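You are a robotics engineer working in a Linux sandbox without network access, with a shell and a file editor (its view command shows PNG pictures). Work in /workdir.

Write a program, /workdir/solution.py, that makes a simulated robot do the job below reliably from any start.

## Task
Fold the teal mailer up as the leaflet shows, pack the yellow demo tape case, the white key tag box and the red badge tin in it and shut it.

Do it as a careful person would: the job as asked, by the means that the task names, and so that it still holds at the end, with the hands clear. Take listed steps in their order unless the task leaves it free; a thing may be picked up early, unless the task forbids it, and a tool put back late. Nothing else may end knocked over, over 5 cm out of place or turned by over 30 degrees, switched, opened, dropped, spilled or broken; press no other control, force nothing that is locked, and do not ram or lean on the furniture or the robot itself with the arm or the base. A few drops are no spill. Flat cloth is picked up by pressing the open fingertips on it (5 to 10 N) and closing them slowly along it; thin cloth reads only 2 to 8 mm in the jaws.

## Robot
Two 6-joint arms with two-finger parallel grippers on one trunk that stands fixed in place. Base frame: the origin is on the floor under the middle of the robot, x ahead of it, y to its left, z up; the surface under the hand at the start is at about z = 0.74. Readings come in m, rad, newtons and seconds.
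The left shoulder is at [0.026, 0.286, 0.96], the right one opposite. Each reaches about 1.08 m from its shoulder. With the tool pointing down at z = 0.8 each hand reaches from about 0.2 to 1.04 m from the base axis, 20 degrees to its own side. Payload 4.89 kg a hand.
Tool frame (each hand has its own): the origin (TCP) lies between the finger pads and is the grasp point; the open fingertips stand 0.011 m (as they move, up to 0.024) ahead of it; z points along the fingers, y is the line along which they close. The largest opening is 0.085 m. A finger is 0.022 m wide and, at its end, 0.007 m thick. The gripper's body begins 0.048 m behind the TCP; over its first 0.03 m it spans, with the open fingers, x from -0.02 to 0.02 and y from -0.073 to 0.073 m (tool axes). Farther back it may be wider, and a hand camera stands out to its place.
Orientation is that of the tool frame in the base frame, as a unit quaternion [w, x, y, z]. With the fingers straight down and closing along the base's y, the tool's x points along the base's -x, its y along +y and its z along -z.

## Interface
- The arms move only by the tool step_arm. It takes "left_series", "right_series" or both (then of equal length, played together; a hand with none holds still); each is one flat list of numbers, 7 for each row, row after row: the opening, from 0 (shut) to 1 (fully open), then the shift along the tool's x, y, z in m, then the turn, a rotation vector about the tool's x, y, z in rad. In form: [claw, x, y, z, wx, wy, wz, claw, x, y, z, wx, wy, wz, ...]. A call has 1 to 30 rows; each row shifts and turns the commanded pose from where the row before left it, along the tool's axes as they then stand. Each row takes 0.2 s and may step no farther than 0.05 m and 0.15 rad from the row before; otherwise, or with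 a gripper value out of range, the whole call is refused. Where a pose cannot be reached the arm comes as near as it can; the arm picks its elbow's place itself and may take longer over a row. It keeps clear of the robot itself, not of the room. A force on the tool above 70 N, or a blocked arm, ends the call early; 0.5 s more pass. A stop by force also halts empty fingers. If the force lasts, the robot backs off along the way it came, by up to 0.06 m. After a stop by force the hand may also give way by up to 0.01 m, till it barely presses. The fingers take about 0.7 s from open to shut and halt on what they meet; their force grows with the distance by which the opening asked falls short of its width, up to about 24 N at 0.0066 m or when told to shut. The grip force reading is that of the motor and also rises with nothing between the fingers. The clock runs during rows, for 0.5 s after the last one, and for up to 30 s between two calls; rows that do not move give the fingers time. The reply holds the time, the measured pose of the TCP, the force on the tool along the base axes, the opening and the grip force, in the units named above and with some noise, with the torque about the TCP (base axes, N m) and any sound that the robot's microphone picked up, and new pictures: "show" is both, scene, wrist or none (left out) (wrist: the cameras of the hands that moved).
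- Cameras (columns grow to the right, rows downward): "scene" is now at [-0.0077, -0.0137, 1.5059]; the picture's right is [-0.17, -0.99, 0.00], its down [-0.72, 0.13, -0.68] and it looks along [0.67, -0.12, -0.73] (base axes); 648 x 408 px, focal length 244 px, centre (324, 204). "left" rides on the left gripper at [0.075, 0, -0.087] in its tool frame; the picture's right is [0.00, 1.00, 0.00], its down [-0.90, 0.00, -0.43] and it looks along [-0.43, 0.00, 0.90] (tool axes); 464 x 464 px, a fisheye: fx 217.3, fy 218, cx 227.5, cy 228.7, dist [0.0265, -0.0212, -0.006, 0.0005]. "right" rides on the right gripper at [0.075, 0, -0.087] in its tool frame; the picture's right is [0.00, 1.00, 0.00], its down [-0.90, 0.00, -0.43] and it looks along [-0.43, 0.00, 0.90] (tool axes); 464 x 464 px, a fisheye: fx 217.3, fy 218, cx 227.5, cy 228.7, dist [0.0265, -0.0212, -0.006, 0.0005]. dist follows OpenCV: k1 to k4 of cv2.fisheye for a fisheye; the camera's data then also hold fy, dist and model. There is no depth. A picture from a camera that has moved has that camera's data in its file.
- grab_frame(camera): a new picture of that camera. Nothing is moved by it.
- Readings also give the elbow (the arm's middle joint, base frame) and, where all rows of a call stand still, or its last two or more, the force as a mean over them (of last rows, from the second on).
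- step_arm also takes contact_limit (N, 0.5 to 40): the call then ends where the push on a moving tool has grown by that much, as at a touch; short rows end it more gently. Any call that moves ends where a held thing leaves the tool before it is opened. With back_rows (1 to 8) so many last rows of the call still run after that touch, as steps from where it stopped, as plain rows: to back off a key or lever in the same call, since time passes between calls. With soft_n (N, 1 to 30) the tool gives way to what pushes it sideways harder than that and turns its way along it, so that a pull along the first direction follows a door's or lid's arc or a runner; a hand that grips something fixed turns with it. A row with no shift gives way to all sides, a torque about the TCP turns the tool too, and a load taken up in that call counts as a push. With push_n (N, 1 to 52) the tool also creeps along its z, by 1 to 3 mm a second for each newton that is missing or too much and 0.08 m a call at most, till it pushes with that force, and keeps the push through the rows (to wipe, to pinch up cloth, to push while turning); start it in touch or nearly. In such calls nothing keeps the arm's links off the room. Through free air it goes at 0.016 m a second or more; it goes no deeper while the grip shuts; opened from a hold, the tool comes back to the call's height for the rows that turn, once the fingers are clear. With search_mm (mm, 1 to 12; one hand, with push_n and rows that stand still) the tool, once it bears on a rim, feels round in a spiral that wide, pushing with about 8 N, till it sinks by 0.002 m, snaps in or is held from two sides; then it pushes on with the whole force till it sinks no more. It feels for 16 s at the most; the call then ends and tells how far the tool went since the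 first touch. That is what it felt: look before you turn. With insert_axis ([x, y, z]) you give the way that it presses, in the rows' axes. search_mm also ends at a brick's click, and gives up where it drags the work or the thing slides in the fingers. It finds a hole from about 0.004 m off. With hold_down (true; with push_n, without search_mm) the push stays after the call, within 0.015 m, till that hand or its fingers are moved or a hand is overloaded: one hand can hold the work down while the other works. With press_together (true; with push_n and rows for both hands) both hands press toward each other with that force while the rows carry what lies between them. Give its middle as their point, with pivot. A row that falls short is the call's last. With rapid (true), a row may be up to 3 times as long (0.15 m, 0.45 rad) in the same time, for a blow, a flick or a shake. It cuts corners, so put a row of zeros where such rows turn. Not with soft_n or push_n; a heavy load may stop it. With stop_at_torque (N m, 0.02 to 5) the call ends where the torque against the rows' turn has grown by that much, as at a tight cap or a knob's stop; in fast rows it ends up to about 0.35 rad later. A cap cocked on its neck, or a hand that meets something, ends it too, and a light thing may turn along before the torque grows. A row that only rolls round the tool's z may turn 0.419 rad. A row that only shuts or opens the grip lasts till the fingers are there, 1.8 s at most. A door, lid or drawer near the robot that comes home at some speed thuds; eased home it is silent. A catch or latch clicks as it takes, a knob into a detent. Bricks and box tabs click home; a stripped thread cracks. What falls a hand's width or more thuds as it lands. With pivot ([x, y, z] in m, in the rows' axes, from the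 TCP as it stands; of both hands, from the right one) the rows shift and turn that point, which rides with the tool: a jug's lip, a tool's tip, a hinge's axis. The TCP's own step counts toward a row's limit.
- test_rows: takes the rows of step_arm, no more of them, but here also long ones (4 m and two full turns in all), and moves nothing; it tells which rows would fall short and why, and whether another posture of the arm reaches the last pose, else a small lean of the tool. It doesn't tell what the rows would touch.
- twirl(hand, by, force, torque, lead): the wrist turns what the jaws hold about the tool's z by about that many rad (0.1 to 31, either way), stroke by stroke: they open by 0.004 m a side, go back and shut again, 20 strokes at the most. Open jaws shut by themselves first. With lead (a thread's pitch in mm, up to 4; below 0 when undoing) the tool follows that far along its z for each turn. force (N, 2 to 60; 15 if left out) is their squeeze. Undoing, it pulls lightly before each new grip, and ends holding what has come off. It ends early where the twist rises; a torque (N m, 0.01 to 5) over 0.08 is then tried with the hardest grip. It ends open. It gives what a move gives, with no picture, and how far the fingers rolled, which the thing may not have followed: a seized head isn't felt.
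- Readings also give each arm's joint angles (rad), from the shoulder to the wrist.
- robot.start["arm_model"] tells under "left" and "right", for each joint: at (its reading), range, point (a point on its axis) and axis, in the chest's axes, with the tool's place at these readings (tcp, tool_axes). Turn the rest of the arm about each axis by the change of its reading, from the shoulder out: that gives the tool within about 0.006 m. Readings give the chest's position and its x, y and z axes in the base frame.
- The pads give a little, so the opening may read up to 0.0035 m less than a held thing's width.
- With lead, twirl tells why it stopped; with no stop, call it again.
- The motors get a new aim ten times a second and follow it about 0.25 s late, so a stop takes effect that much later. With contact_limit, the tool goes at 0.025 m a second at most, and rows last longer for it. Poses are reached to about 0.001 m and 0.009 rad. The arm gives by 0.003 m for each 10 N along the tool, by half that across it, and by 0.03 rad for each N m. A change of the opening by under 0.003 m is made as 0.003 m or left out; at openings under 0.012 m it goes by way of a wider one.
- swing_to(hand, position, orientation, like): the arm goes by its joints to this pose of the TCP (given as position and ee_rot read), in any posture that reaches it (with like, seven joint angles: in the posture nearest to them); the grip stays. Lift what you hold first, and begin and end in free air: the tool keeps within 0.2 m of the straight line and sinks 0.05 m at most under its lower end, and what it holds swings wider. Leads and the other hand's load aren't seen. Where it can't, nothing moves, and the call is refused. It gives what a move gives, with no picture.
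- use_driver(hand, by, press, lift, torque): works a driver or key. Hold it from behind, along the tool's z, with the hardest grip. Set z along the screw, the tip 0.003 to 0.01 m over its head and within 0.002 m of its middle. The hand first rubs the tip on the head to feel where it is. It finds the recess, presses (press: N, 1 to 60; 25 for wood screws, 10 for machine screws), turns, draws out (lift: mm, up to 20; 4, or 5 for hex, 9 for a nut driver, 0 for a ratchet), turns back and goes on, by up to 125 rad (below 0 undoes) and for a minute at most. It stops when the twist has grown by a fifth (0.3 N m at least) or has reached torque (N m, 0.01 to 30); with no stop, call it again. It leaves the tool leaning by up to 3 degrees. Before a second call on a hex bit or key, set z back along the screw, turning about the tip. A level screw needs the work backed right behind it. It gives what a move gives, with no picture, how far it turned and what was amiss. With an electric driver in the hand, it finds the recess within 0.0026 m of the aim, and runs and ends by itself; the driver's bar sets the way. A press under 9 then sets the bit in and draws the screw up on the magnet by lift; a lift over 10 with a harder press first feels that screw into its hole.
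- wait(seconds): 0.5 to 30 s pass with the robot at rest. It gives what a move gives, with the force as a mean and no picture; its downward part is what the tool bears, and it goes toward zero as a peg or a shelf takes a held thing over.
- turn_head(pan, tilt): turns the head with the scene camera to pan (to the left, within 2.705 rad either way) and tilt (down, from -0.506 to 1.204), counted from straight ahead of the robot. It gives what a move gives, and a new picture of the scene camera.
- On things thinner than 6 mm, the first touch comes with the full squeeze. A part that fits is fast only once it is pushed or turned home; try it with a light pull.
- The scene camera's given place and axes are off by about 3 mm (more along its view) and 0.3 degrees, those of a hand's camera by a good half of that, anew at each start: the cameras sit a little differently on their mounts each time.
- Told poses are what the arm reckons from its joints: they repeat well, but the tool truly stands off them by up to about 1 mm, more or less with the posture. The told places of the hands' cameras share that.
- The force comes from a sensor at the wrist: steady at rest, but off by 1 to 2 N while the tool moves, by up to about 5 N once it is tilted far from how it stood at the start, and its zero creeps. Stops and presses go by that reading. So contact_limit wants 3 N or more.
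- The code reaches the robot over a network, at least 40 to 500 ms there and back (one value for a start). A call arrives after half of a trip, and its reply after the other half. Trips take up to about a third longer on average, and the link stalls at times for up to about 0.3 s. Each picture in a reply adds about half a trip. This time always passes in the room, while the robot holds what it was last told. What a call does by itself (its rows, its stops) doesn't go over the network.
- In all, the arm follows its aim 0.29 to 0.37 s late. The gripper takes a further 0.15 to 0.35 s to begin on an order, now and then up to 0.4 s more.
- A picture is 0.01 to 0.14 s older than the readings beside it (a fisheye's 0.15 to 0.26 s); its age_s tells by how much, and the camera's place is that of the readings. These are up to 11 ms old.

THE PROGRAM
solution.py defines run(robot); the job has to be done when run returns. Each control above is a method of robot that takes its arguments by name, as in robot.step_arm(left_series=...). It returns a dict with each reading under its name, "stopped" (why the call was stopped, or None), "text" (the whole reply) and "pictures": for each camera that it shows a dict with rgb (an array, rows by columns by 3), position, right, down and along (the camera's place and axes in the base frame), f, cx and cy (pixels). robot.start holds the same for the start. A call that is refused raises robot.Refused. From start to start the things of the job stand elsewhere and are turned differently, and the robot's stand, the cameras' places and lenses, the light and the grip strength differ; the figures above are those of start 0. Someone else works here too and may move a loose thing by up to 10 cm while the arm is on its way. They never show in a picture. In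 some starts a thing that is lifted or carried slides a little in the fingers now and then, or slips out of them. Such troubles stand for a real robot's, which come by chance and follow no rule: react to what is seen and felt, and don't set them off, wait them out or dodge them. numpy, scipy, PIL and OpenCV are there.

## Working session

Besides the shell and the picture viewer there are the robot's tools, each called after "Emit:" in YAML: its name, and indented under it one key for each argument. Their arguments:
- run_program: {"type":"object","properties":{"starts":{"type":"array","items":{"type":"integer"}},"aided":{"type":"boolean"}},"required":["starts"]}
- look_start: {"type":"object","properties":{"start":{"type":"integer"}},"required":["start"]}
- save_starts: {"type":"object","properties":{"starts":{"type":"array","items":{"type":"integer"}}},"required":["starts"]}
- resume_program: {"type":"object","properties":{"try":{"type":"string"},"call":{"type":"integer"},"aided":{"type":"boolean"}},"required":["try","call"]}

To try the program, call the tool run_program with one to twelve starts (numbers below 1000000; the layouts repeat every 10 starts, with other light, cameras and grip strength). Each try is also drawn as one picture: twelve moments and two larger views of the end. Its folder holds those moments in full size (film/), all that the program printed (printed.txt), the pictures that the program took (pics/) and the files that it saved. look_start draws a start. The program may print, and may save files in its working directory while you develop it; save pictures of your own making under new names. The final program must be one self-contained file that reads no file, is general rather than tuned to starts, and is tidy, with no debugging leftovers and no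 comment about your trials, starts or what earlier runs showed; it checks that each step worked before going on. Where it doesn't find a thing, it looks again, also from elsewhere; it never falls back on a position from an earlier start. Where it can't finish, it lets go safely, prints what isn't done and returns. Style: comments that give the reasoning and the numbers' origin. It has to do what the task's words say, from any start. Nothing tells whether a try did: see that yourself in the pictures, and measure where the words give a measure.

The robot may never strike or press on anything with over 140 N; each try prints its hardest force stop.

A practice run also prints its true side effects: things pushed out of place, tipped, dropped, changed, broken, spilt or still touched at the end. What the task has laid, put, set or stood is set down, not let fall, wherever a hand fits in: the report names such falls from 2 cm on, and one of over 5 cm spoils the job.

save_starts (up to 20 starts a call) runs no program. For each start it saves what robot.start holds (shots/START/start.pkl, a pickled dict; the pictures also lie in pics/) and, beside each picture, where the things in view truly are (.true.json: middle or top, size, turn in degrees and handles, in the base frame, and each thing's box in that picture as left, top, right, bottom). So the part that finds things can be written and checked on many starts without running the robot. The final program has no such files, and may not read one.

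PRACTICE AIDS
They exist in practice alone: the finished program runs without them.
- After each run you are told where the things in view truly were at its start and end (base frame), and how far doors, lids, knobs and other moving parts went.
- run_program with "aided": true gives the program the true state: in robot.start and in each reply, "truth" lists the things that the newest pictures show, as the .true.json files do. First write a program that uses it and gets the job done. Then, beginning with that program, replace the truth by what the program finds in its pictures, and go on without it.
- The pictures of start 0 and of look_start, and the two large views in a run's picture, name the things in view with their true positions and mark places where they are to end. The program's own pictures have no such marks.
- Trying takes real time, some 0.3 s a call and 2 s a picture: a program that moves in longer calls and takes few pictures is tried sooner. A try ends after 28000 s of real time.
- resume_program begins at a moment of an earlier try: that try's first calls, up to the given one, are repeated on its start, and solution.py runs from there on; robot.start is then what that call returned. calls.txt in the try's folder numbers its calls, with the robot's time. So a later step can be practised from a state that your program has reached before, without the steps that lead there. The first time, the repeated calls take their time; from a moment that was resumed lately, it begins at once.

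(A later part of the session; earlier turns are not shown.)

View /workdir/pics/inside079.png

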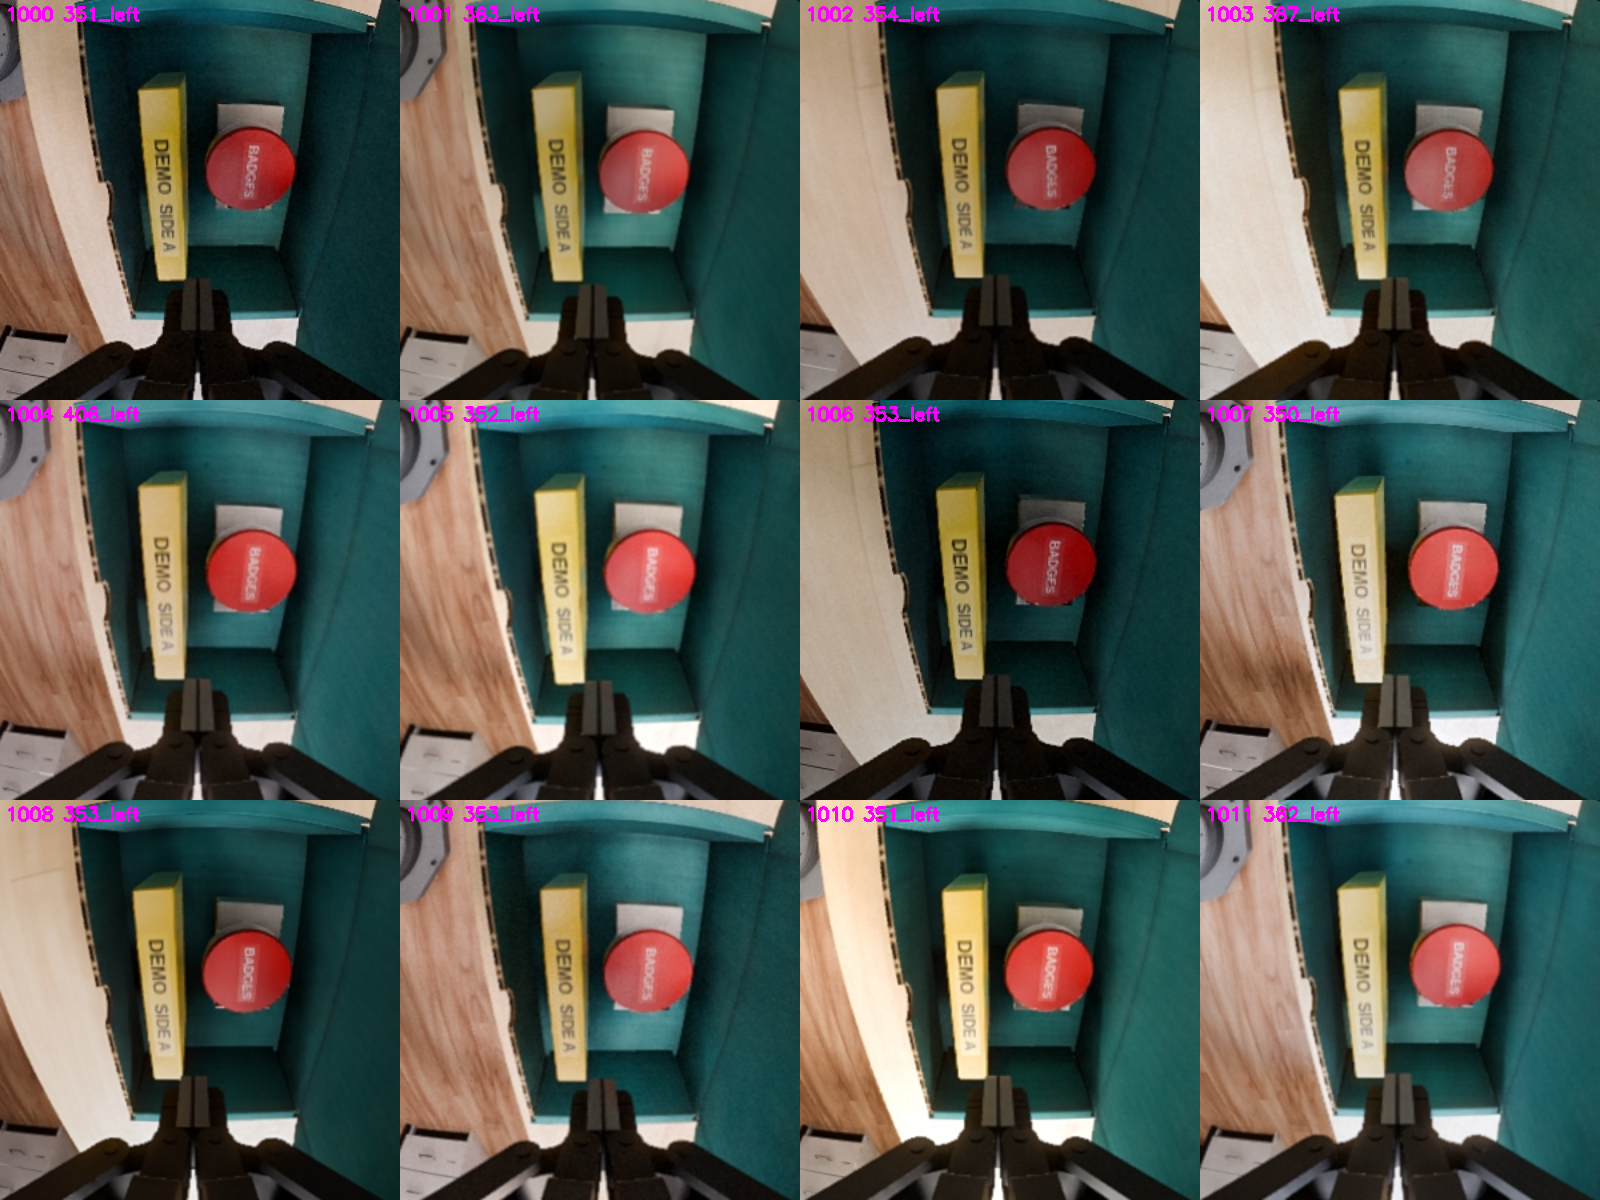

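```bash
cd /workdir; cat > /tmp/sheet2.py <<'E'
import glob,os,cv2,numpy as np
def row(run,names):
    T=[]
    for n in names:
        im=cv2.resize(cv2.imread(f'/workdir/runs/079_start{run}/pics/{n}.png'),(380,380))
        cv2.putText(im,f'{run} {n}',(5,20),0,0.6,(255,0,255),2); T.append(im)
    return np.hstack(T)
cv2.imwrite('/workdir/pics/retry079.png',np.vstack([row(1003,['323_left','330_left','335_left','349_left','365_left']),row(1004,['299_left','306_left','311_left','321_left','337_left'])]))
T=[]
for d in sorted(glob.glob('/workdir/runs/079_*')):
    f=sorted(glob.glob(d+'/pics/*_left.png'))[-1]; g=sorted(glob.glob(d+'/pics/*_right.png'))[-1]
    im=np.hstack([cv2.resize(cv2.imread(x)[40:330,80:380],(260,260)) for x in (f,g)])
    cv2.putText(im,d[-4:],(5,20),0,0.6,(255,0,255),2); T.append(im)
cv2.imwrite('/workdir/pics/end079.png',np.vstack([np.hstack(T[i:i+3]) for i in range(0,12,3)]))
E
python3 /tmp/sheet2.py; for s in 1000 1001 1003 1004 1011; do echo $s; ls runs/079_start$s/pics/*.png | xargs -n1 basename | awk -F_ '$1<=245' | sed 's/.png//' | tr '\n' ' '; echo; done; sed -n 275,320p runs/079_start1003/calls.txt | tr '\n' ';'; echo; sed -n 262,300p runs/079_start1004/calls.txt | tr '\n' ';'; sed -n 868,882p solution.py; sed -n 1085,1148p solution.py; sed -n 1486,1586p solution.py
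```

```text
1000
000_left 000_right 000_scene 003_left 004_right 005_scene 009_left 010_right 016_left 017_right 023_left 024_right 062_left 063_right 090_left 091_right 098_right 107_right 115_right 122_left 123_right 130_left 138_left 146_left 163_left 175_left 176_right 183_right 200_right 214_left 215_right 219_left 220_scene 223_left 226_right 230_left 235_left 242_right 
1001
000_left 000_right 000_scene 003_left 004_right 005_scene 010_right 016_left 017_right 021_left 022_right 028_left 029_right 034_left 035_right 073_left 074_right 100_left 101_right 108_right 117_right 126_right 132_left 133_right 140_left 148_left 157_left 174_left 186_left 187_right 193_right 212_right 226_left 227_right 231_left 232_scene 235_left 238_right 242_left 
1003
000_left 000_right 000_scene 003_left 004_right 005_scene 009_left 010_right 016_left 017_right 025_left 026_right 064_left 065_right 092_left 093_right 100_right 109_right 117_right 124_left 125_right 131_left 140_left 148_left 167_left 179_left 181_right 187_right 206_right 220_left 221_right 225_left 226_scene 229_left 232_right 236_left 241_left 
1004
000_left 000_right 000_scene 003_left 004_right 005_scene 010_right 016_left 018_right 021_left 023_right 029_left 031_right 036_left 037_right 041_left 042_right 048_left 050_right 055_left 056_right 093_left 094_right 120_left 121_right 128_right 136_right 144_right 151_left 152_right 159_left 167_left 175_left 192_left 204_left 205_right 212_right 228_right 242_left 243_right 
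1011
000_left 000_right 000_scene 003_left 004_right 005_scene 010_right 016_left 017_right 021_left 022_right 029_left 030_right 035_left 036_right 074_left 075_right 101_left 102_right 109_right 118_right 126_right 133_left 134_right 140_left 149_left 157_left 174_left 186_left 187_right 193_right 210_right 224_left 225_right 230_left 231_scene 234_left 237_right 241_left 
275 624.1 s step_arm;276 627.4 s step_arm;277 628.7 s wait;278 629.0 s grab_frame;279 630.5 s turn_head;280 633.3 s step_arm;281 634.6 s wait;282 635.0 s grab_frame;283 637.0 s step_arm;284 638.3 s wait;285 638.6 s grab_frame;286 639.1 s test_rows;287 641.3 s step_arm;288 642.6 s wait;289 642.8 s grab_frame;290 643.8 s test_rows;291 646.5 s step_arm;292 648.6 s step_arm;293 650.0 s wait;294 650.2 s grab_frame;295 653.2 s step_arm;296 654.6 s step_arm;297 656.4 s step_arm;298 657.5 s step_arm;299 658.8 s wait;300 659.2 s grab_frame;301 661.9 s step_arm;302 663.2 s wait;303 664.5 s step_arm;304 665.9 s step_arm;305 667.6 s step_arm;306 669.0 s wait;307 669.3 s grab_frame;308 670.9 s turn_head;309 673.7 s step_arm;310 675.1 s wait;311 675.4 s grab_frame;312 677.5 s step_arm;313 678.7 s wait;314 679.1 s grab_frame;315 679.6 s test_rows;316 682.7 s step_arm;317 684.0 s wait;318 684.3 s grab_frame;319 685.1 s test_rows;320 687.0 s step_arm;
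262 606.1 s step_arm;263 607.5 s wait;264 607.8 s grab_frame;265 609.4 s test_rows;266 611.2 s step_arm;267 613.4 s step_arm;268 614.7 s wait;269 615.0 s grab_frame;270 617.8 s step_arm;271 619.2 s step_arm;272 621.4 s step_arm;273 622.7 s wait;274 624.1 s step_arm;275 625.5 s step_arm;276 627.4 s step_arm;277 628.7 s wait;278 629.1 s grab_frame;279 630.6 s turn_head;280 632.7 s step_arm;281 634.0 s wait;282 634.4 s grab_frame;283 638.6 s step_arm;284 639.9 s wait;285 640.2 s grab_frame;286 640.8 s test_rows;287 643.2 s step_arm;288 644.5 s wait;289 644.9 s grab_frame;290 646.4 s test_rows;291 648.1 s step_arm;292 650.3 s step_arm;293 651.7 s wait;294 652.0 s grab_frame;295 655.4 s step_arm;296 656.8 s step_arm;297 659.0 s step_arm;298 660.2 s step_arm;299 661.6 s wait;300 661.9 s grab_frame;                         key=lambda folds: mailer_score(views, self.frame, folds))

    def fold(self, crease, rest, least, action):
        """Repeats the action till the crease, which should come to rest at `rest`, is seen at `least` or more."""
        for _ in range(3):
            action()
            self.folds[crease] = rest
            self.inspect(crease)
            if self.folds[crease] >= least:
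                return
        raise Trouble(f'the {crease} does not stay folded')

    # ---- the flat blank

    def place_blank(self):
    # ---- ears and side walls

    def fold_ears(self):
        """Ears on the gripped wall sag by 16 degrees, and one that sticks out wedges on the rising side wall."""
        for hand in (self.right, self.left):
            self.fold(f'{hand.name} front ear', 98, 75, lambda: self.overbend_ear(hand, -1, -36, 168))
            self.fold(f'{hand.name} back ear', 87, 70, lambda: self.overbend_ear(hand, 1, -62, 152))

    def overbend_ear(self, hand, end, start, utmost):
        """The finger works 15 mm up the ear, where its push does not bend the wall."""
        self.take_front_wall(self.arms.other(hand))
        s = hand.side
        crease = Crease((90.5 * s, HALF_V * end, CARD / 2), (s, 0, 0), (0, -end, 0))

        def axes(angle):
            """The hand comes to lean away from the ear's wall, and at the back from the lid's wing too."""
            return tool((s, (0.15 if end < 0 else -0.3) * np.clip(angle / 90, 0, 1), 0.95))

        def at(angle, off=0):
            return crease.push(angle, 44, axes(angle), 15 * UP, off)

        behind = at(start, 8)
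        hand.go(Pose(vec(215 * s, 0, 110), axes(0)), Pose(vec(200 * s, behind.tip[1] + 15 * end, 80), axes(0)),
                behind.shifted(10 * s, 15 * end, 0), behind)
        hand.go(*map(at, np.linspace(start, utmost, 14)), step=8)
        self.arms.wait(SET_TIME)
        hand.go(*map(at, np.linspace(utmost, 77, 6)), Pose(vec(150 * s, 15 * end, 50), axes(77)), step=12)

    def fold_side_walls(self):
        for hand in self.hands:
            self.lock_side_wall(hand)
        # The mailer goes fully onto the table, to where the left hand reaches into it and the right one has room.
        x, y, z = self.work_spot.origin
        self.slide_mailer(self.left, Frame(x + 60, y, z, self.work_spot.yaw))
        self.slide_mailer(self.left, Frame(max(x + 60, 685), max(y, -200), z, self.work_spot.yaw))
        self.leave_wall(self.left)

    def lock_side_wall(self, hand):
        """Rolls the side panel over the ears and squeezes it; a press on its top then clicks its tabs home."""
        creases = [f'{hand.name} {part}' for part in ('outer wall', 'wall top', 'inner wall')]
        above, clicks = Pose(vec(WALL_U * hand.side, 0, 92), tool(UP), 40), self.arms.clicks
        for _ in range(4):
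            # With 18 mm of table left before the middle, a finger gets under the front third of the side panels.
            self.slide_mailer(self.arms.other(hand), self.work_spot.moved(0, -20))
            outer = self.folds.get(creases[0], 0)
            if outer < 75:
                self.roll_side_wall(hand, flat=outer < 30)
            else:
                hand.go(above.shifted(110 * hand.side, 0, 40), above)
                hand.go(above.shifted(0, 0, -73), step=8)
            hand.grip(WALL_GRIP)
            hand.release(40)
            hand.go(above)
            # A panel that has not caught has dropped back, or has sprung half open.
            self.tell_apart([hand], creases, (10, 15, 0), (45, 38, 68), (90, 90, 90))
            if self.folds[creases[0]] == 90:
                self.press_side_wall(hand)
                if self.arms.clicks >= clicks + 2:
                    # The locked wall clamps the ears, and they square up the end walls.
                    self.folds.update({'front wall': 90, 'back wall': 89, 'lid': 0})
                    return
        raise Trouble(f'the {hand.name} side wall does not click home')

    def press_side_wall(self, hand):
        self.arms.go({hand: [at(hand, 14), at(hand, 14).backed(70), at(hand, 14).shifted(120 * hand.side, 0, 130)]
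                      for hand in self.hands})

    def shut_lid(self):
        rests = 0, 40
        for _ in range(3):
            self.tuck_flap(*rests)
            # A flap that has come down outside the front wall lets the lid spring half open.
            self.tell_apart(self.hands, ('lid', 'flap'), (85, 90), (46, 60))
            self.inspect()
            if self.folds['lid'] > 68:
                self.folds['flap'] = 90
                self.fold('lid', 89, 84, self.press_lid)
                return
            rests = self.folds['lid'], 60
        raise Trouble('the flap does not go into the mailer')

    def tuck_flap(self, lid_rest, flap_rest):
        """Open jaws astride the corner of lid and flap hold the flap tucked in and swing the lid down."""
        hand, camera, tucked = self.right, vec(1, 0, 0), 114

        def astride(lid, flap, slack=0):
            """The near finger on the flap, but 8 mm over the front wall, and the far finger `slack` off the lid."""
            lean = np.interp(lid, (25, 60, 74), (0, 25, 12))
            jaws, on_lid, on_flap, corner = outward(lean), outward(lid), outward(lid + flap), self.flap_crease(lid)
            near = (corner + min(45, corner[2] - 82) * slanted(lid + flap)
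                    + on_flap * (CARD / 2 + 7.5 * max(0, jaws @ on_flap)))
            gap = min(70, ((corner - near) @ on_lid + CARD / 2) / (jaws @ on_lid) + slack)
            return Pose(near + jaws * gap / 2, tool(slanted(lean), camera), gap)

        def by_far_finger(place, gap=78):
            return Pose(place - outward(12) * gap / 2, tool(slanted(12), camera), gap)

        start = astride(lid_rest, flap_rest, 14).backed(25)
        for _ in range(3):
            self.square_up()
            squared = self.frame
            hand.go(replace(start, tip=vec(200, -20, 290)), start.shifted(0, -20, 50))
            self.inspect(hands=[self.left])
            if self.frame is squared:
                break
            self.inspect()
        # Left free, the mailer would slide away from the jaws. It is held down by the outer edge of its left wall.
        on_wall = Pose(vec(-99, -35, 84), leaning(25, 180))
        self.left.go(on_wall.shifted(-40, 0, 40), on_wall)
        if self.left.feel(on_wall.shifted(0, 0, -20)):
            self.left.press(15)
        # The lid gives by 8 degrees as the flap is bent under it. Beyond 40 the flap would catch on the front wall.
        lid = min(lid_rest + 8, 40)
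        hand.go(start)
        hand.go(*(astride(np.interp(flap - flap_rest, (0, 30), (lid_rest + 2, lid)), flap, 14)
                  for flap in np.linspace(flap_rest, 110, 8)),
                astride(lid + 1, tucked, 6), astride(lid + 2, tucked), step=6, rest=3)
        # The flap's tip enters the mailer at 55 degrees. The hand then rocks back, till the tip is 25 mm deep.
        swing = np.arange(74, lid + 4, -3)[::-1]
        hand.go(*(astride(angle, np.interp(angle, (64, 74), (tucked, 106))) for angle in swing), step=4, rest=1)
        # The near finger leaves the flap to the front wall, and the far one takes the lid down.
        far = hand.pose.tip + outward(12) * hand.gap / 2
        hand.go(*(by_far_finger(far, gap) for gap in np.linspace(hand.gap, 78, 6)), rest=2)
        hand.feel(by_far_finger(vec(0, far[1], 77)), 20, step=4)
        hand.go(hand.pose.shifted(0, 0, 130), step=15)

    def press_lid(self):
        hand, on_lid = self.right, Pose(vec(0, -40, 92), tool(UP))
        hand.go(on_lid.shifted(0, 0, 100))
        if not hand.feel(on_lid, 10, step=5):
            hand.feel(on_lid.shifted(0, 0, -24), 10)
        height = hand.pose.tip[2]
        self.arms.wait(SET_TIME)
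        hand.go(hand.pose.shifted(0, 0, 16), step=4)
        hand.go(on_lid.shifted(0, 0, 100))
        # The shut lid is felt at 75.5 mm; a wing or the flap caught on something would hold it higher.
        if height > 80:
            raise Trouble('something holds the lid up')

    def let_go(self):
        """Sets down what is carried, lets go of what is held and takes the hands clear."""
        for hand in self.hands:
            try:
                if hand.held > 12:
                    hand.feel(hand.pose.shifted(0, 0, -hand.pose.tip[2]), step=5)
                if hand.gripping:
                    hand.release(hand.gap + 15)
                hand.go(hand.pose.backed(70), step=15)
                hand.go(hand.pose.shifted(0, 0, max(0, HIGH - 60 - hand.pose.tip[2])))
            except Trouble as trouble:
                print(f'The {hand.name} hand stays where it is: {trouble}.')


def run(robot):
    job = Job(robot)
    steps = job.steps()
    for number, (name, step) in enumerate(steps):
        try:
            step()
        except Trouble as trouble:
            print(f'Could not {name}: {trouble}.')
            print('Not done:', '; '.join(name for name, _ in steps[number:]))
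            job.let_go()
            return
    print('The mailer is folded, packed and shut.')
```

View /workdir/pics/retry079.png

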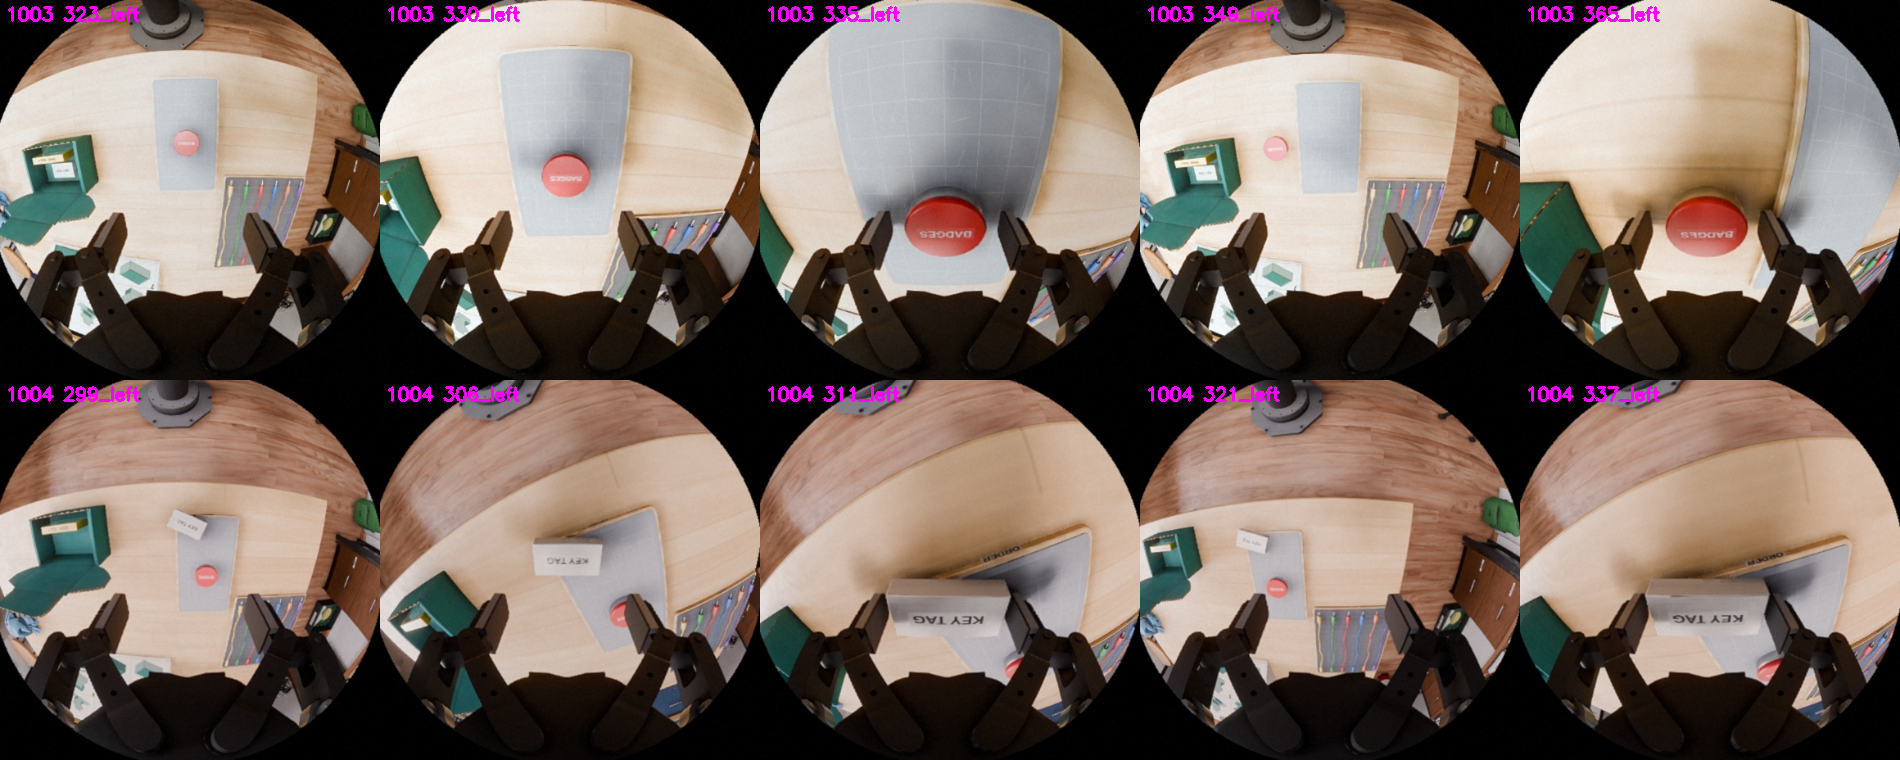

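View /workdir/pics/end079.png

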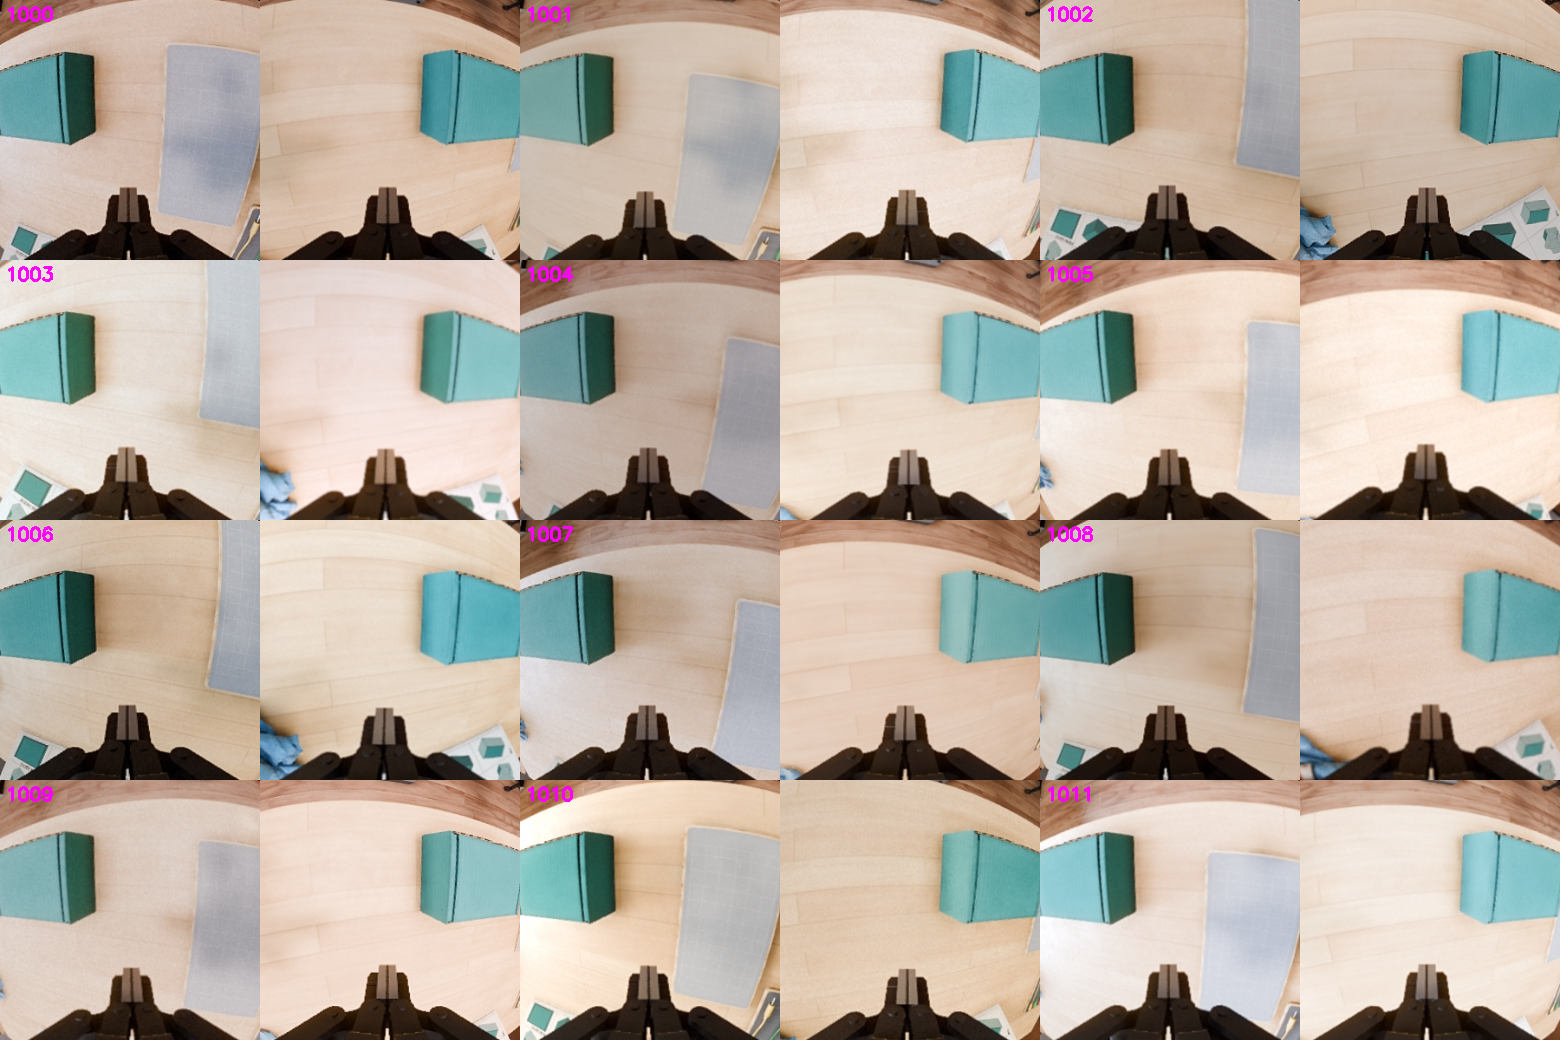

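```bash
cd /workdir; cat > /tmp/sheet3.py <<'E'
import glob,os,cv2,numpy as np
def row(run,names):
    T=[]
    for n in names:
        im=cv2.imread(f'/workdir/runs/079_start{run}/pics/{n}.png')
        if 'scene' in n: im=im[40:340,170:470]
        im=cv2.resize(im,(380,380))
        cv2.putText(im,f'{run} {n}',(5,20),0,0.6,(255,0,255),2); T.append(im)
    return np.hstack(T)
cv2.imwrite('/workdir/pics/retry079b.png',np.vstack([row(1003,['326_right','341_right','350_scene','356_right','371_right']),row(1004,['003_left','021_left','055_left','242_left','252_left'])]))
E
python3 /tmp/sheet3.py; sed -n 687,736p solution.py
```

```text
    def go(self, paths, step=45, rest=0, **options):
        """Takes each hand through its poses, then rests for some rows. Tells whether a touch ended the move."""
        for hand in paths:
            hand.ease_off()
        plans = {hand: hand.rows([hand.aim(pose) for pose in path], step) for hand, path in paths.items()}
        for _ in range(20):
            length = max(map(len, plans.values()), default=0) + rest
            if not length:
                return False
            plans, rest = {hand: rows + rows[-1:] * (length - len(rows)) for hand, rows in plans.items()}, 0
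            self.call('step_arm', **{f'{hand.name}_series': hand.series(rows[:30]) for hand, rows in plans.items()},
                      **options)
            text, stopped = self.reply['text'], self.reply['stopped']
            touched, short = 'as much as was asked' in text, 'out of reach' in text
            done = int(re.search(r'row (\d+)', text)[1]) if stopped or short else min(length, 30)
            if (stopped or short) and not touched:
                self.wait(0.5)      # stopped at speed, the arm swings back to where it is now commanded
            for hand, rows in plans.items():
                hand.tcp, hand.axes, hand.gap = rows[done - 1]
                if stopped or short:
                    hand.tcp, hand.axes = hand.measured()
            self.check_holds(paths)
            if touched:
                return True
            if short and done == length:
                raise Trouble('a hand cannot reach its place')
            # A light thing that shifts against the fingers stops the call too; then the move goes on.
            if stopped and not short and 'left the tool' not in text:
                raise Trouble('a hand ran into something')
            # So it does after a row on the way that is out of reach, by cutting that corner.
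            onward = min(done + 2, length - 1) if short else done - bool(stopped)
            plans = {hand: hand.rows(rows[onward:], 45) for hand, rows in plans.items()}
        raise Trouble('the arms keep being stopped')

    def check_holds(self, moving):
        """A hand that only steadies the mailer may lose it without harm; it takes hold again before the next try."""
        for hand in self.hands:
            if hand.held and hand.opening() < max(hand.held / 2, hand.held - 6):
                hand.held = 0
                if hand in moving:
                    raise Slipped(f'the {hand.name} hand lost its hold')

# ----------------------------------------------------------------------------------------------------- the job

HIGH = 280      # fingertips at this height clear the mailer with its lid up, which is 252 mm high
SURE = 0.6      # a thing scores 0.75 to 1.1 where it is, or 0.6 in a patch of sun; bare table scores 0.5 at most
CLEAR = 0.8     # a mailer that is where and as it is thought to be matches its pictures by 0.85 to 0.98
WALL_GRIP = 9   # what the jaws read on a finished side wall: outer wall, ears and inner wall
SET_TIME = 6    # seconds in which an overbent crease takes its set; it then rests at 0.59 of the angle
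```

View /workdir/pics/retry079b.png

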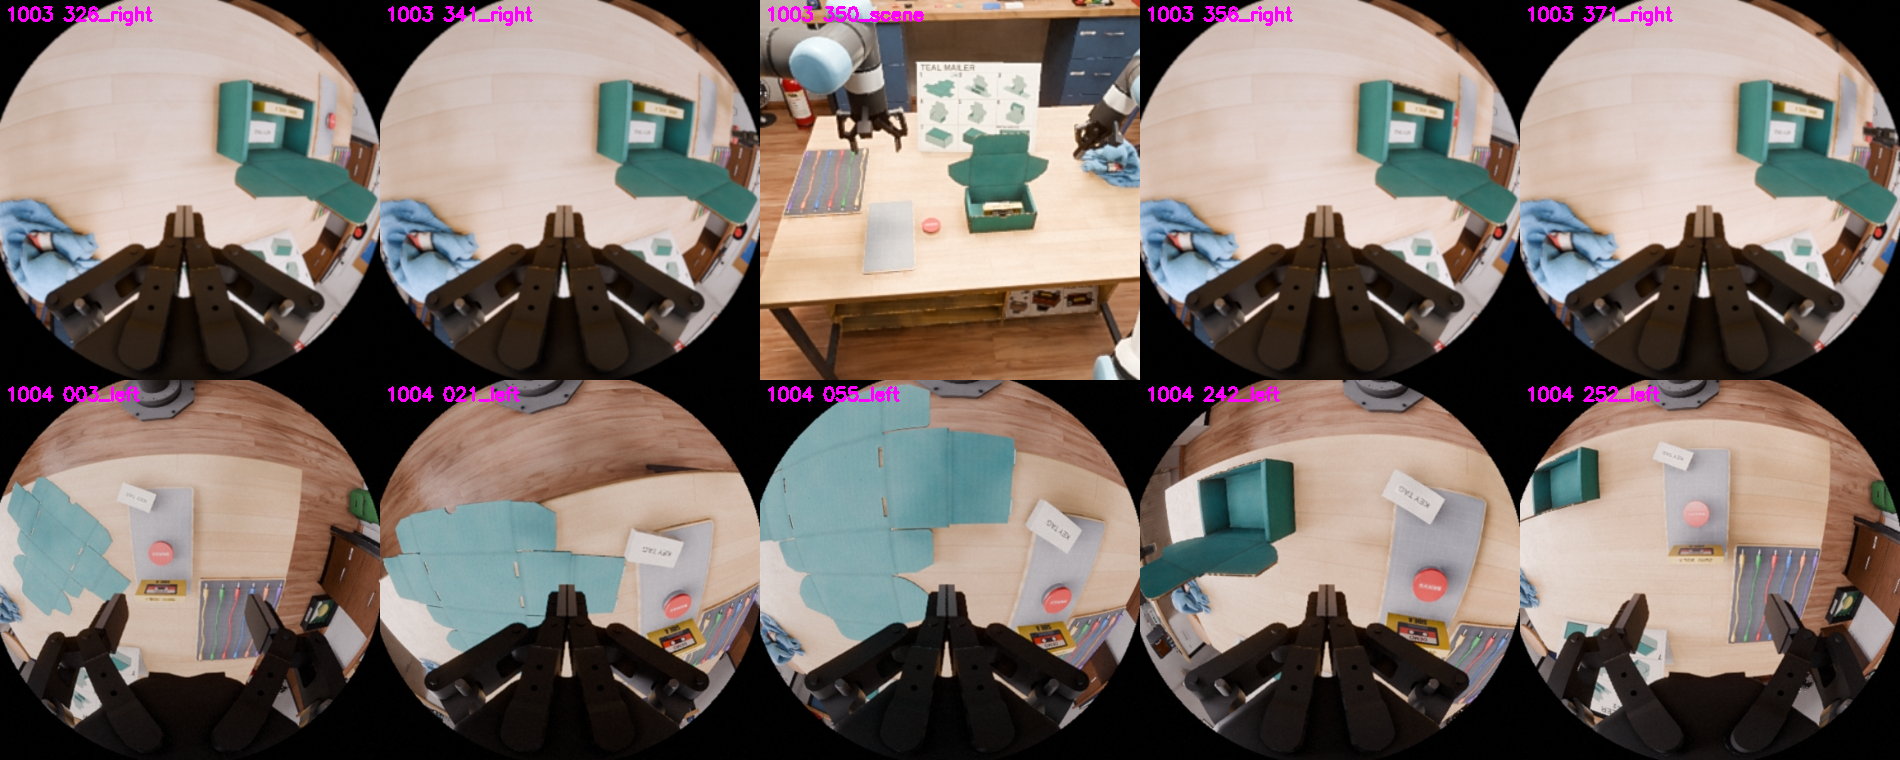

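Emit:
run_program:
  starts: [20410,31521,42632,53743,64854,75965,86076,97187,108298,119309,220413,331524]

```text
start 20410: the program ran to its end; ended at 815 s after 415 calls; force stops 0; side effects: none; picture: runs/080_start20410/film.png
truly, at the start (base frame, m): teal mailer middle [0.67, -0.254, 0.741], turned -77.0 degrees; yellow demo tape case middle [0.84, 0.075, 0.783], turned -90.0 degrees; teal mailer inside top [0.674, -0.253, 0.743], turned -77.0 degrees; white key tag box middle [0.648, 0.111, 0.757], turned -27.0 degrees; red badge tin middle [0.76, 0.075, 0.758], turned -90.0 degrees; teal mailer right outer wall middle [0.699, -0.38, 0.741], turned to -0.0 degrees (shut 90.0, open 0.0); teal mailer right wall top middle [0.707, -0.418, 0.741], turned to 0.0 degrees (shut 90.0, open 0.0); teal mailer right front ear middle [0.605, -0.388, 0.741], turned to -0.0 degrees (shut 90.0, open 0.0); teal mailer right back ear middle [0.787, -0.347, 0.741], turned to 0.0 degrees (shut 90.0, open 0.0); teal mailer right inner wall middle [0.716, -0.455, 0.741], turned to 0.0 degrees (shut 90.0, open 0.0); teal mailer front wall middle [0.578, -0.275, 0.741], turned to 0.0 degrees (shut 90.0, open 0.0); teal mailer back wall middle [0.762, -0.233, 0.741], turned to -0.0 degrees (shut 90.0, open 0.0); teal mailer right lid wing middle [0.877, -0.318, 0.741], turned to 0.0 degrees (shut 90.0, open 0.0); teal mailer lid middle [0.853, -0.213, 0.741], turned to -0.0 degrees (shut 90.0, open 0.0); teal mailer left outer wall middle [0.641, -0.128, 0.741], turned to -0.0 degrees (shut 90.0, open 0.0); teal mailer left front ear middle [0.553, -0.161, 0.741], turned to -0.0 degrees (shut 90.0, open 0.0)
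truly, at the end (base frame, m): teal mailer left wall top middle [0.693, -0.113, 0.812], turned to 91.9 degrees (shut 90.0, open 0.0); teal mailer right wall top middle [0.695, -0.293, 0.812], turned to 91.8 degrees (shut 90.0, open 0.0); order board middle [0.75, 0.075, 0.744], turned -90.0 degrees; teal mailer left outer wall middle [0.693, -0.109, 0.777], turned to 89.6 degrees (shut 90.0, open 0.0); teal mailer left lid wing middle [0.694, -0.12, 0.787], turned to 89.1 degrees (shut 90.0, open 0.0); teal mailer right outer wall middle [0.695, -0.296, 0.777], turned to 89.6 degrees (shut 90.0, open 0.0); teal mailer right lid wing middle [0.695, -0.285, 0.787], turned to 89.1 degrees (shut 90.0, open 0.0); teal mailer lid middle [0.695, -0.203, 0.813], turned to 88.8 degrees (shut 90.0, open 0.0); yellow patch plug middle [0.862, 0.178, 0.754], turned -90.0 degrees; teal mailer back wall middle [0.753, -0.202, 0.777], turned to 90.5 degrees (shut 90.0, open 0.0); green patch plug middle [0.862, 0.218, 0.754], turned -90.0 degrees; teal mailer tuck flap middle [0.638, -0.203, 0.782], turned to 90.9 degrees (shut 90.0, open 0.0); teal mailer front wall middle [0.635, -0.203, 0.777], turned to 89.6 degrees (shut 90.0, open 0.0); red patch plug middle [0.862, 0.258, 0.754], turned -90.0 degrees; yellow patch lead middle [0.995, 0.178, 0.752]; blue patch plug middle [0.862, 0.298, 0.754], turned -90.0 degrees
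truly, parts that move: teal mailer right outer wall turns from 90 (shut) to 0 (open) degrees: -0 at the start, -0 to 90.3 on the way, 89.6 at the end; teal mailer right wall top turns from 90 (shut) to 0 (open) degrees: 0 at the start, -1.1 to 99.6 on the way, 91.8 at the end; teal mailer right front ear turns from 90 (shut) to 0 (open) degrees: -0 at the start, -18.2 to 165.6 on the way, 89.5 at the end; teal mailer right back ear turns from 90 (shut) to 0 (open) degrees: 0 at the start, -76.8 to 146.3 on the way, 89.5 at the end; teal mailer right inner wall turns from 90 (shut) to 0 (open) degrees: 0 at the start, 0 to 100.4 on the way, 87.6 at the end; teal mailer front wall turns from 90 (shut) to 0 (open) degrees: 0 at the start, -2.3 to 144.6 on the way, 89.6 at the end; teal mailer back wall turns from 90 (shut) to 0 (open) degrees: -0 at the start, -1.3 to 162 on the way, 90.5 at the end; teal mailer right lid wing turns from 90 (shut) to 0 (open) degrees: 0 at the start, 0 to 149.2 on the way, 89.1 at the end
The mailer is folded, packed and shut.

start 31521: the program ran to its end; ended at 943 s after 425 calls; force stops 0; side effects: none; picture: runs/080_start31521/film.png
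truly, at the start (base frame, m): teal mailer middle [0.788, -0.257, 0.741], turned -115.0 degrees; yellow demo tape case middle [0.89, 0.075, 0.783], turned -90.0 degrees; teal mailer inside top [0.792, -0.258, 0.743], turned -115.0 degrees; white key tag box middle [0.707, 0.029, 0.757], turned 59.0 degrees; red badge tin middle [0.81, 0.075, 0.758], turned -90.0 degrees; teal mailer right inner wall middle [0.702, -0.444, 0.741], turned to 0.0 degrees (shut 90.0, open 0.0); teal mailer right wall top middle [0.718, -0.41, 0.741], turned to 0.0 degrees (shut 90.0, open 0.0); teal mailer right front ear middle [0.655, -0.324, 0.741], turned to -0.0 degrees (shut 90.0, open 0.0); teal mailer right outer wall middle [0.734, -0.374, 0.741], turned to -0.0 degrees (shut 90.0, open 0.0); teal mailer right back ear middle [0.824, -0.401, 0.741], turned to 0.0 degrees (shut 90.0, open 0.0); teal mailer front wall middle [0.702, -0.218, 0.741], turned to 0.0 degrees (shut 90.0, open 0.0); teal mailer back wall middle [0.874, -0.296, 0.741], turned to -0.0 degrees (shut 90.0, open 0.0); teal mailer right lid wing middle [0.914, -0.433, 0.741], turned to 0.0 degrees (shut 90.0, open 0.0); order board middle [0.8, 0.075, 0.744], turned -90.0 degrees; teal mailer left front ear middle [0.752, -0.112, 0.741], turned to -0.0 degrees (shut 90.0, open 0.0); teal mailer lid middle [0.959, -0.335, 0.741], turned to -0.0 degrees (shut 90.0, open 0.0)
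truly, at the end (base frame, m): teal mailer left wall top middle [0.713, -0.113, 0.812], turned to 91.5 degrees (shut 90.0, open 0.0); teal mailer right wall top middle [0.701, -0.293, 0.813], turned to 89.2 degrees (shut 90.0, open 0.0); order board middle [0.8, 0.075, 0.744], turned -90.0 degrees; teal mailer left outer wall middle [0.713, -0.11, 0.777], turned to 89.6 degrees (shut 90.0, open 0.0); teal mailer left lid wing middle [0.713, -0.122, 0.787], turned to 91.0 degrees (shut 90.0, open 0.0); teal mailer right outer wall middle [0.701, -0.296, 0.777], turned to 89.6 degrees (shut 90.0, open 0.0); teal mailer right lid wing middle [0.702, -0.284, 0.787], turned to 91.2 degrees (shut 90.0, open 0.0); teal mailer lid middle [0.708, -0.203, 0.813], turned to 88.8 degrees (shut 90.0, open 0.0); teal mailer back wall middle [0.766, -0.207, 0.777], turned to 90.5 degrees (shut 90.0, open 0.0); yellow patch plug middle [0.912, 0.178, 0.754], turned -90.0 degrees; teal mailer tuck flap middle [0.651, -0.199, 0.782], turned to 90.9 degrees (shut 90.0, open 0.0); teal mailer front wall middle [0.648, -0.199, 0.777], turned to 89.5 degrees (shut 90.0, open 0.0); green patch plug middle [0.912, 0.218, 0.754], turned -90.0 degrees; red patch plug middle [0.912, 0.258, 0.754], turned -90.0 degrees; blue patch plug middle [0.912, 0.298, 0.754], turned -90.0 degrees; yellow patch lead middle [1.045, 0.178, 0.752]
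truly, parts that move: teal mailer right inner wall turns from 90 (shut) to 0 (open) degrees: 0 at the start, 0 to 109.5 on the way, 90.2 at the end; teal mailer right wall top turns from 90 (shut) to 0 (open) degrees: 0 at the start, -1.1 to 99.6 on the way, 89.2 at the end; teal mailer right front ear turns from 90 (shut) to 0 (open) degrees: -0 at the start, -23.3 to 164.3 on the way, 89.5 at the end; teal mailer right outer wall turns from 90 (shut) to 0 (open) degrees: -0 at the start, -0 to 90.3 on the way, 89.6 at the end; teal mailer right back ear turns from 90 (shut) to 0 (open) degrees: 0 at the start, -76.2 to 148.6 on the way, 89.6 at the end; teal mailer front wall turns from 90 (shut) to 0 (open) degrees: 0 at the start, -2.5 to 146.5 on the way, 89.5 at the end; teal mailer back wall turns from 90 (shut) to 0 (open) degrees: -0 at the start, -1.2 to 161.8 on the way, 90.5 at the end; teal mailer right lid wing turns from 90 (shut) to 0 (open) degrees: 0 at the start, 0 to 155.3 on the way, 91.2 at the end
The mailer is folded, packed and shut.

start 42632: the program ran to its end; ended at 827 s after 416 calls; force stops 0; side effects: none; picture: runs/080_start42632/film.png
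truly, at the start (base frame, m): teal mailer middle [0.652, -0.195, 0.741], turned -114.0 degrees; yellow demo tape case middle [0.74, 0.125, 0.783], turned -90.0 degrees; teal mailer inside top [0.655, -0.197, 0.743], turned -114.0 degrees; white key tag box middle [0.556, 0.08, 0.757], turned 178.0 degrees; red badge tin middle [0.66, 0.125, 0.758], turned -90.0 degrees; teal mailer right back ear middle [0.689, -0.34, 0.741], turned to 0.0 degrees (shut 90.0, open 0.0); teal mailer right outer wall middle [0.599, -0.313, 0.741], turned to -0.0 degrees (shut 90.0, open 0.0); teal mailer back wall middle [0.738, -0.234, 0.741], turned to -0.0 degrees (shut 90.0, open 0.0); red patch plug middle [0.762, 0.308, 0.754], turned -90.0 degrees; green patch plug middle [0.762, 0.268, 0.754], turned -90.0 degrees; teal mailer right wall top middle [0.583, -0.348, 0.741], turned to 0.0 degrees (shut 90.0, open 0.0); blue patch plug middle [0.762, 0.348, 0.754], turned -90.0 degrees; yellow patch plug middle [0.762, 0.228, 0.754], turned -90.0 degrees; teal mailer right inner wall middle [0.567, -0.383, 0.741], turned to 0.0 degrees (shut 90.0, open 0.0); orange patch plug middle [0.762, 0.388, 0.754], turned -90.0 degrees; teal mailer right lid wing middle [0.778, -0.371, 0.741], turned to 0.0 degrees (shut 90.0, open 0.0)
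truly, at the end (base frame, m): teal mailer right wall top middle [0.692, -0.291, 0.812], turned to 92.4 degrees (shut 90.0, open 0.0); teal mailer left wall top middle [0.694, -0.11, 0.812], turned to 92.0 degrees (shut 90.0, open 0.0); teal mailer right outer wall middle [0.692, -0.294, 0.777], turned to 89.6 degrees (shut 90.0, open 0.0); teal mailer left outer wall middle [0.694, -0.107, 0.777], turned to 89.6 degrees (shut 90.0, open 0.0); teal mailer right lid wing middle [0.693, -0.282, 0.787], turned to 90.1 degrees (shut 90.0, open 0.0); teal mailer left lid wing middle [0.695, -0.118, 0.787], turned to 89.2 degrees (shut 90.0, open 0.0); order board middle [0.65, 0.125, 0.744], turned -90.0 degrees; teal mailer lid middle [0.694, -0.2, 0.813], turned to 88.7 degrees (shut 90.0, open 0.0); yellow patch plug middle [0.762, 0.228, 0.754], turned -90.0 degrees; teal mailer back wall middle [0.752, -0.201, 0.777], turned to 90.6 degrees (shut 90.0, open 0.0); blue t-shirt middle [0.877, -0.623, 0.774], its own corners (two of the hem, then the upper outer ends) [[0.877, -0.692, 0.742], [0.877, -0.636, 0.741], [0.971, -0.596, 0.741], [0.795, -0.683, 0.745]], the middle of its top edge [0.882, -0.532, 0.741], 21% lying open; teal mailer tuck flap middle [0.637, -0.2, 0.782], turned to 91.0 degrees (shut 90.0, open 0.0); teal mailer front wall middle [0.634, -0.2, 0.777], turned to 89.5 degrees (shut 90.0, open 0.0); green patch plug middle [0.762, 0.268, 0.754], turned -90.0 degrees; yellow patch lead middle [0.895, 0.228, 0.752]; green patch lead middle [0.895, 0.268, 0.752]
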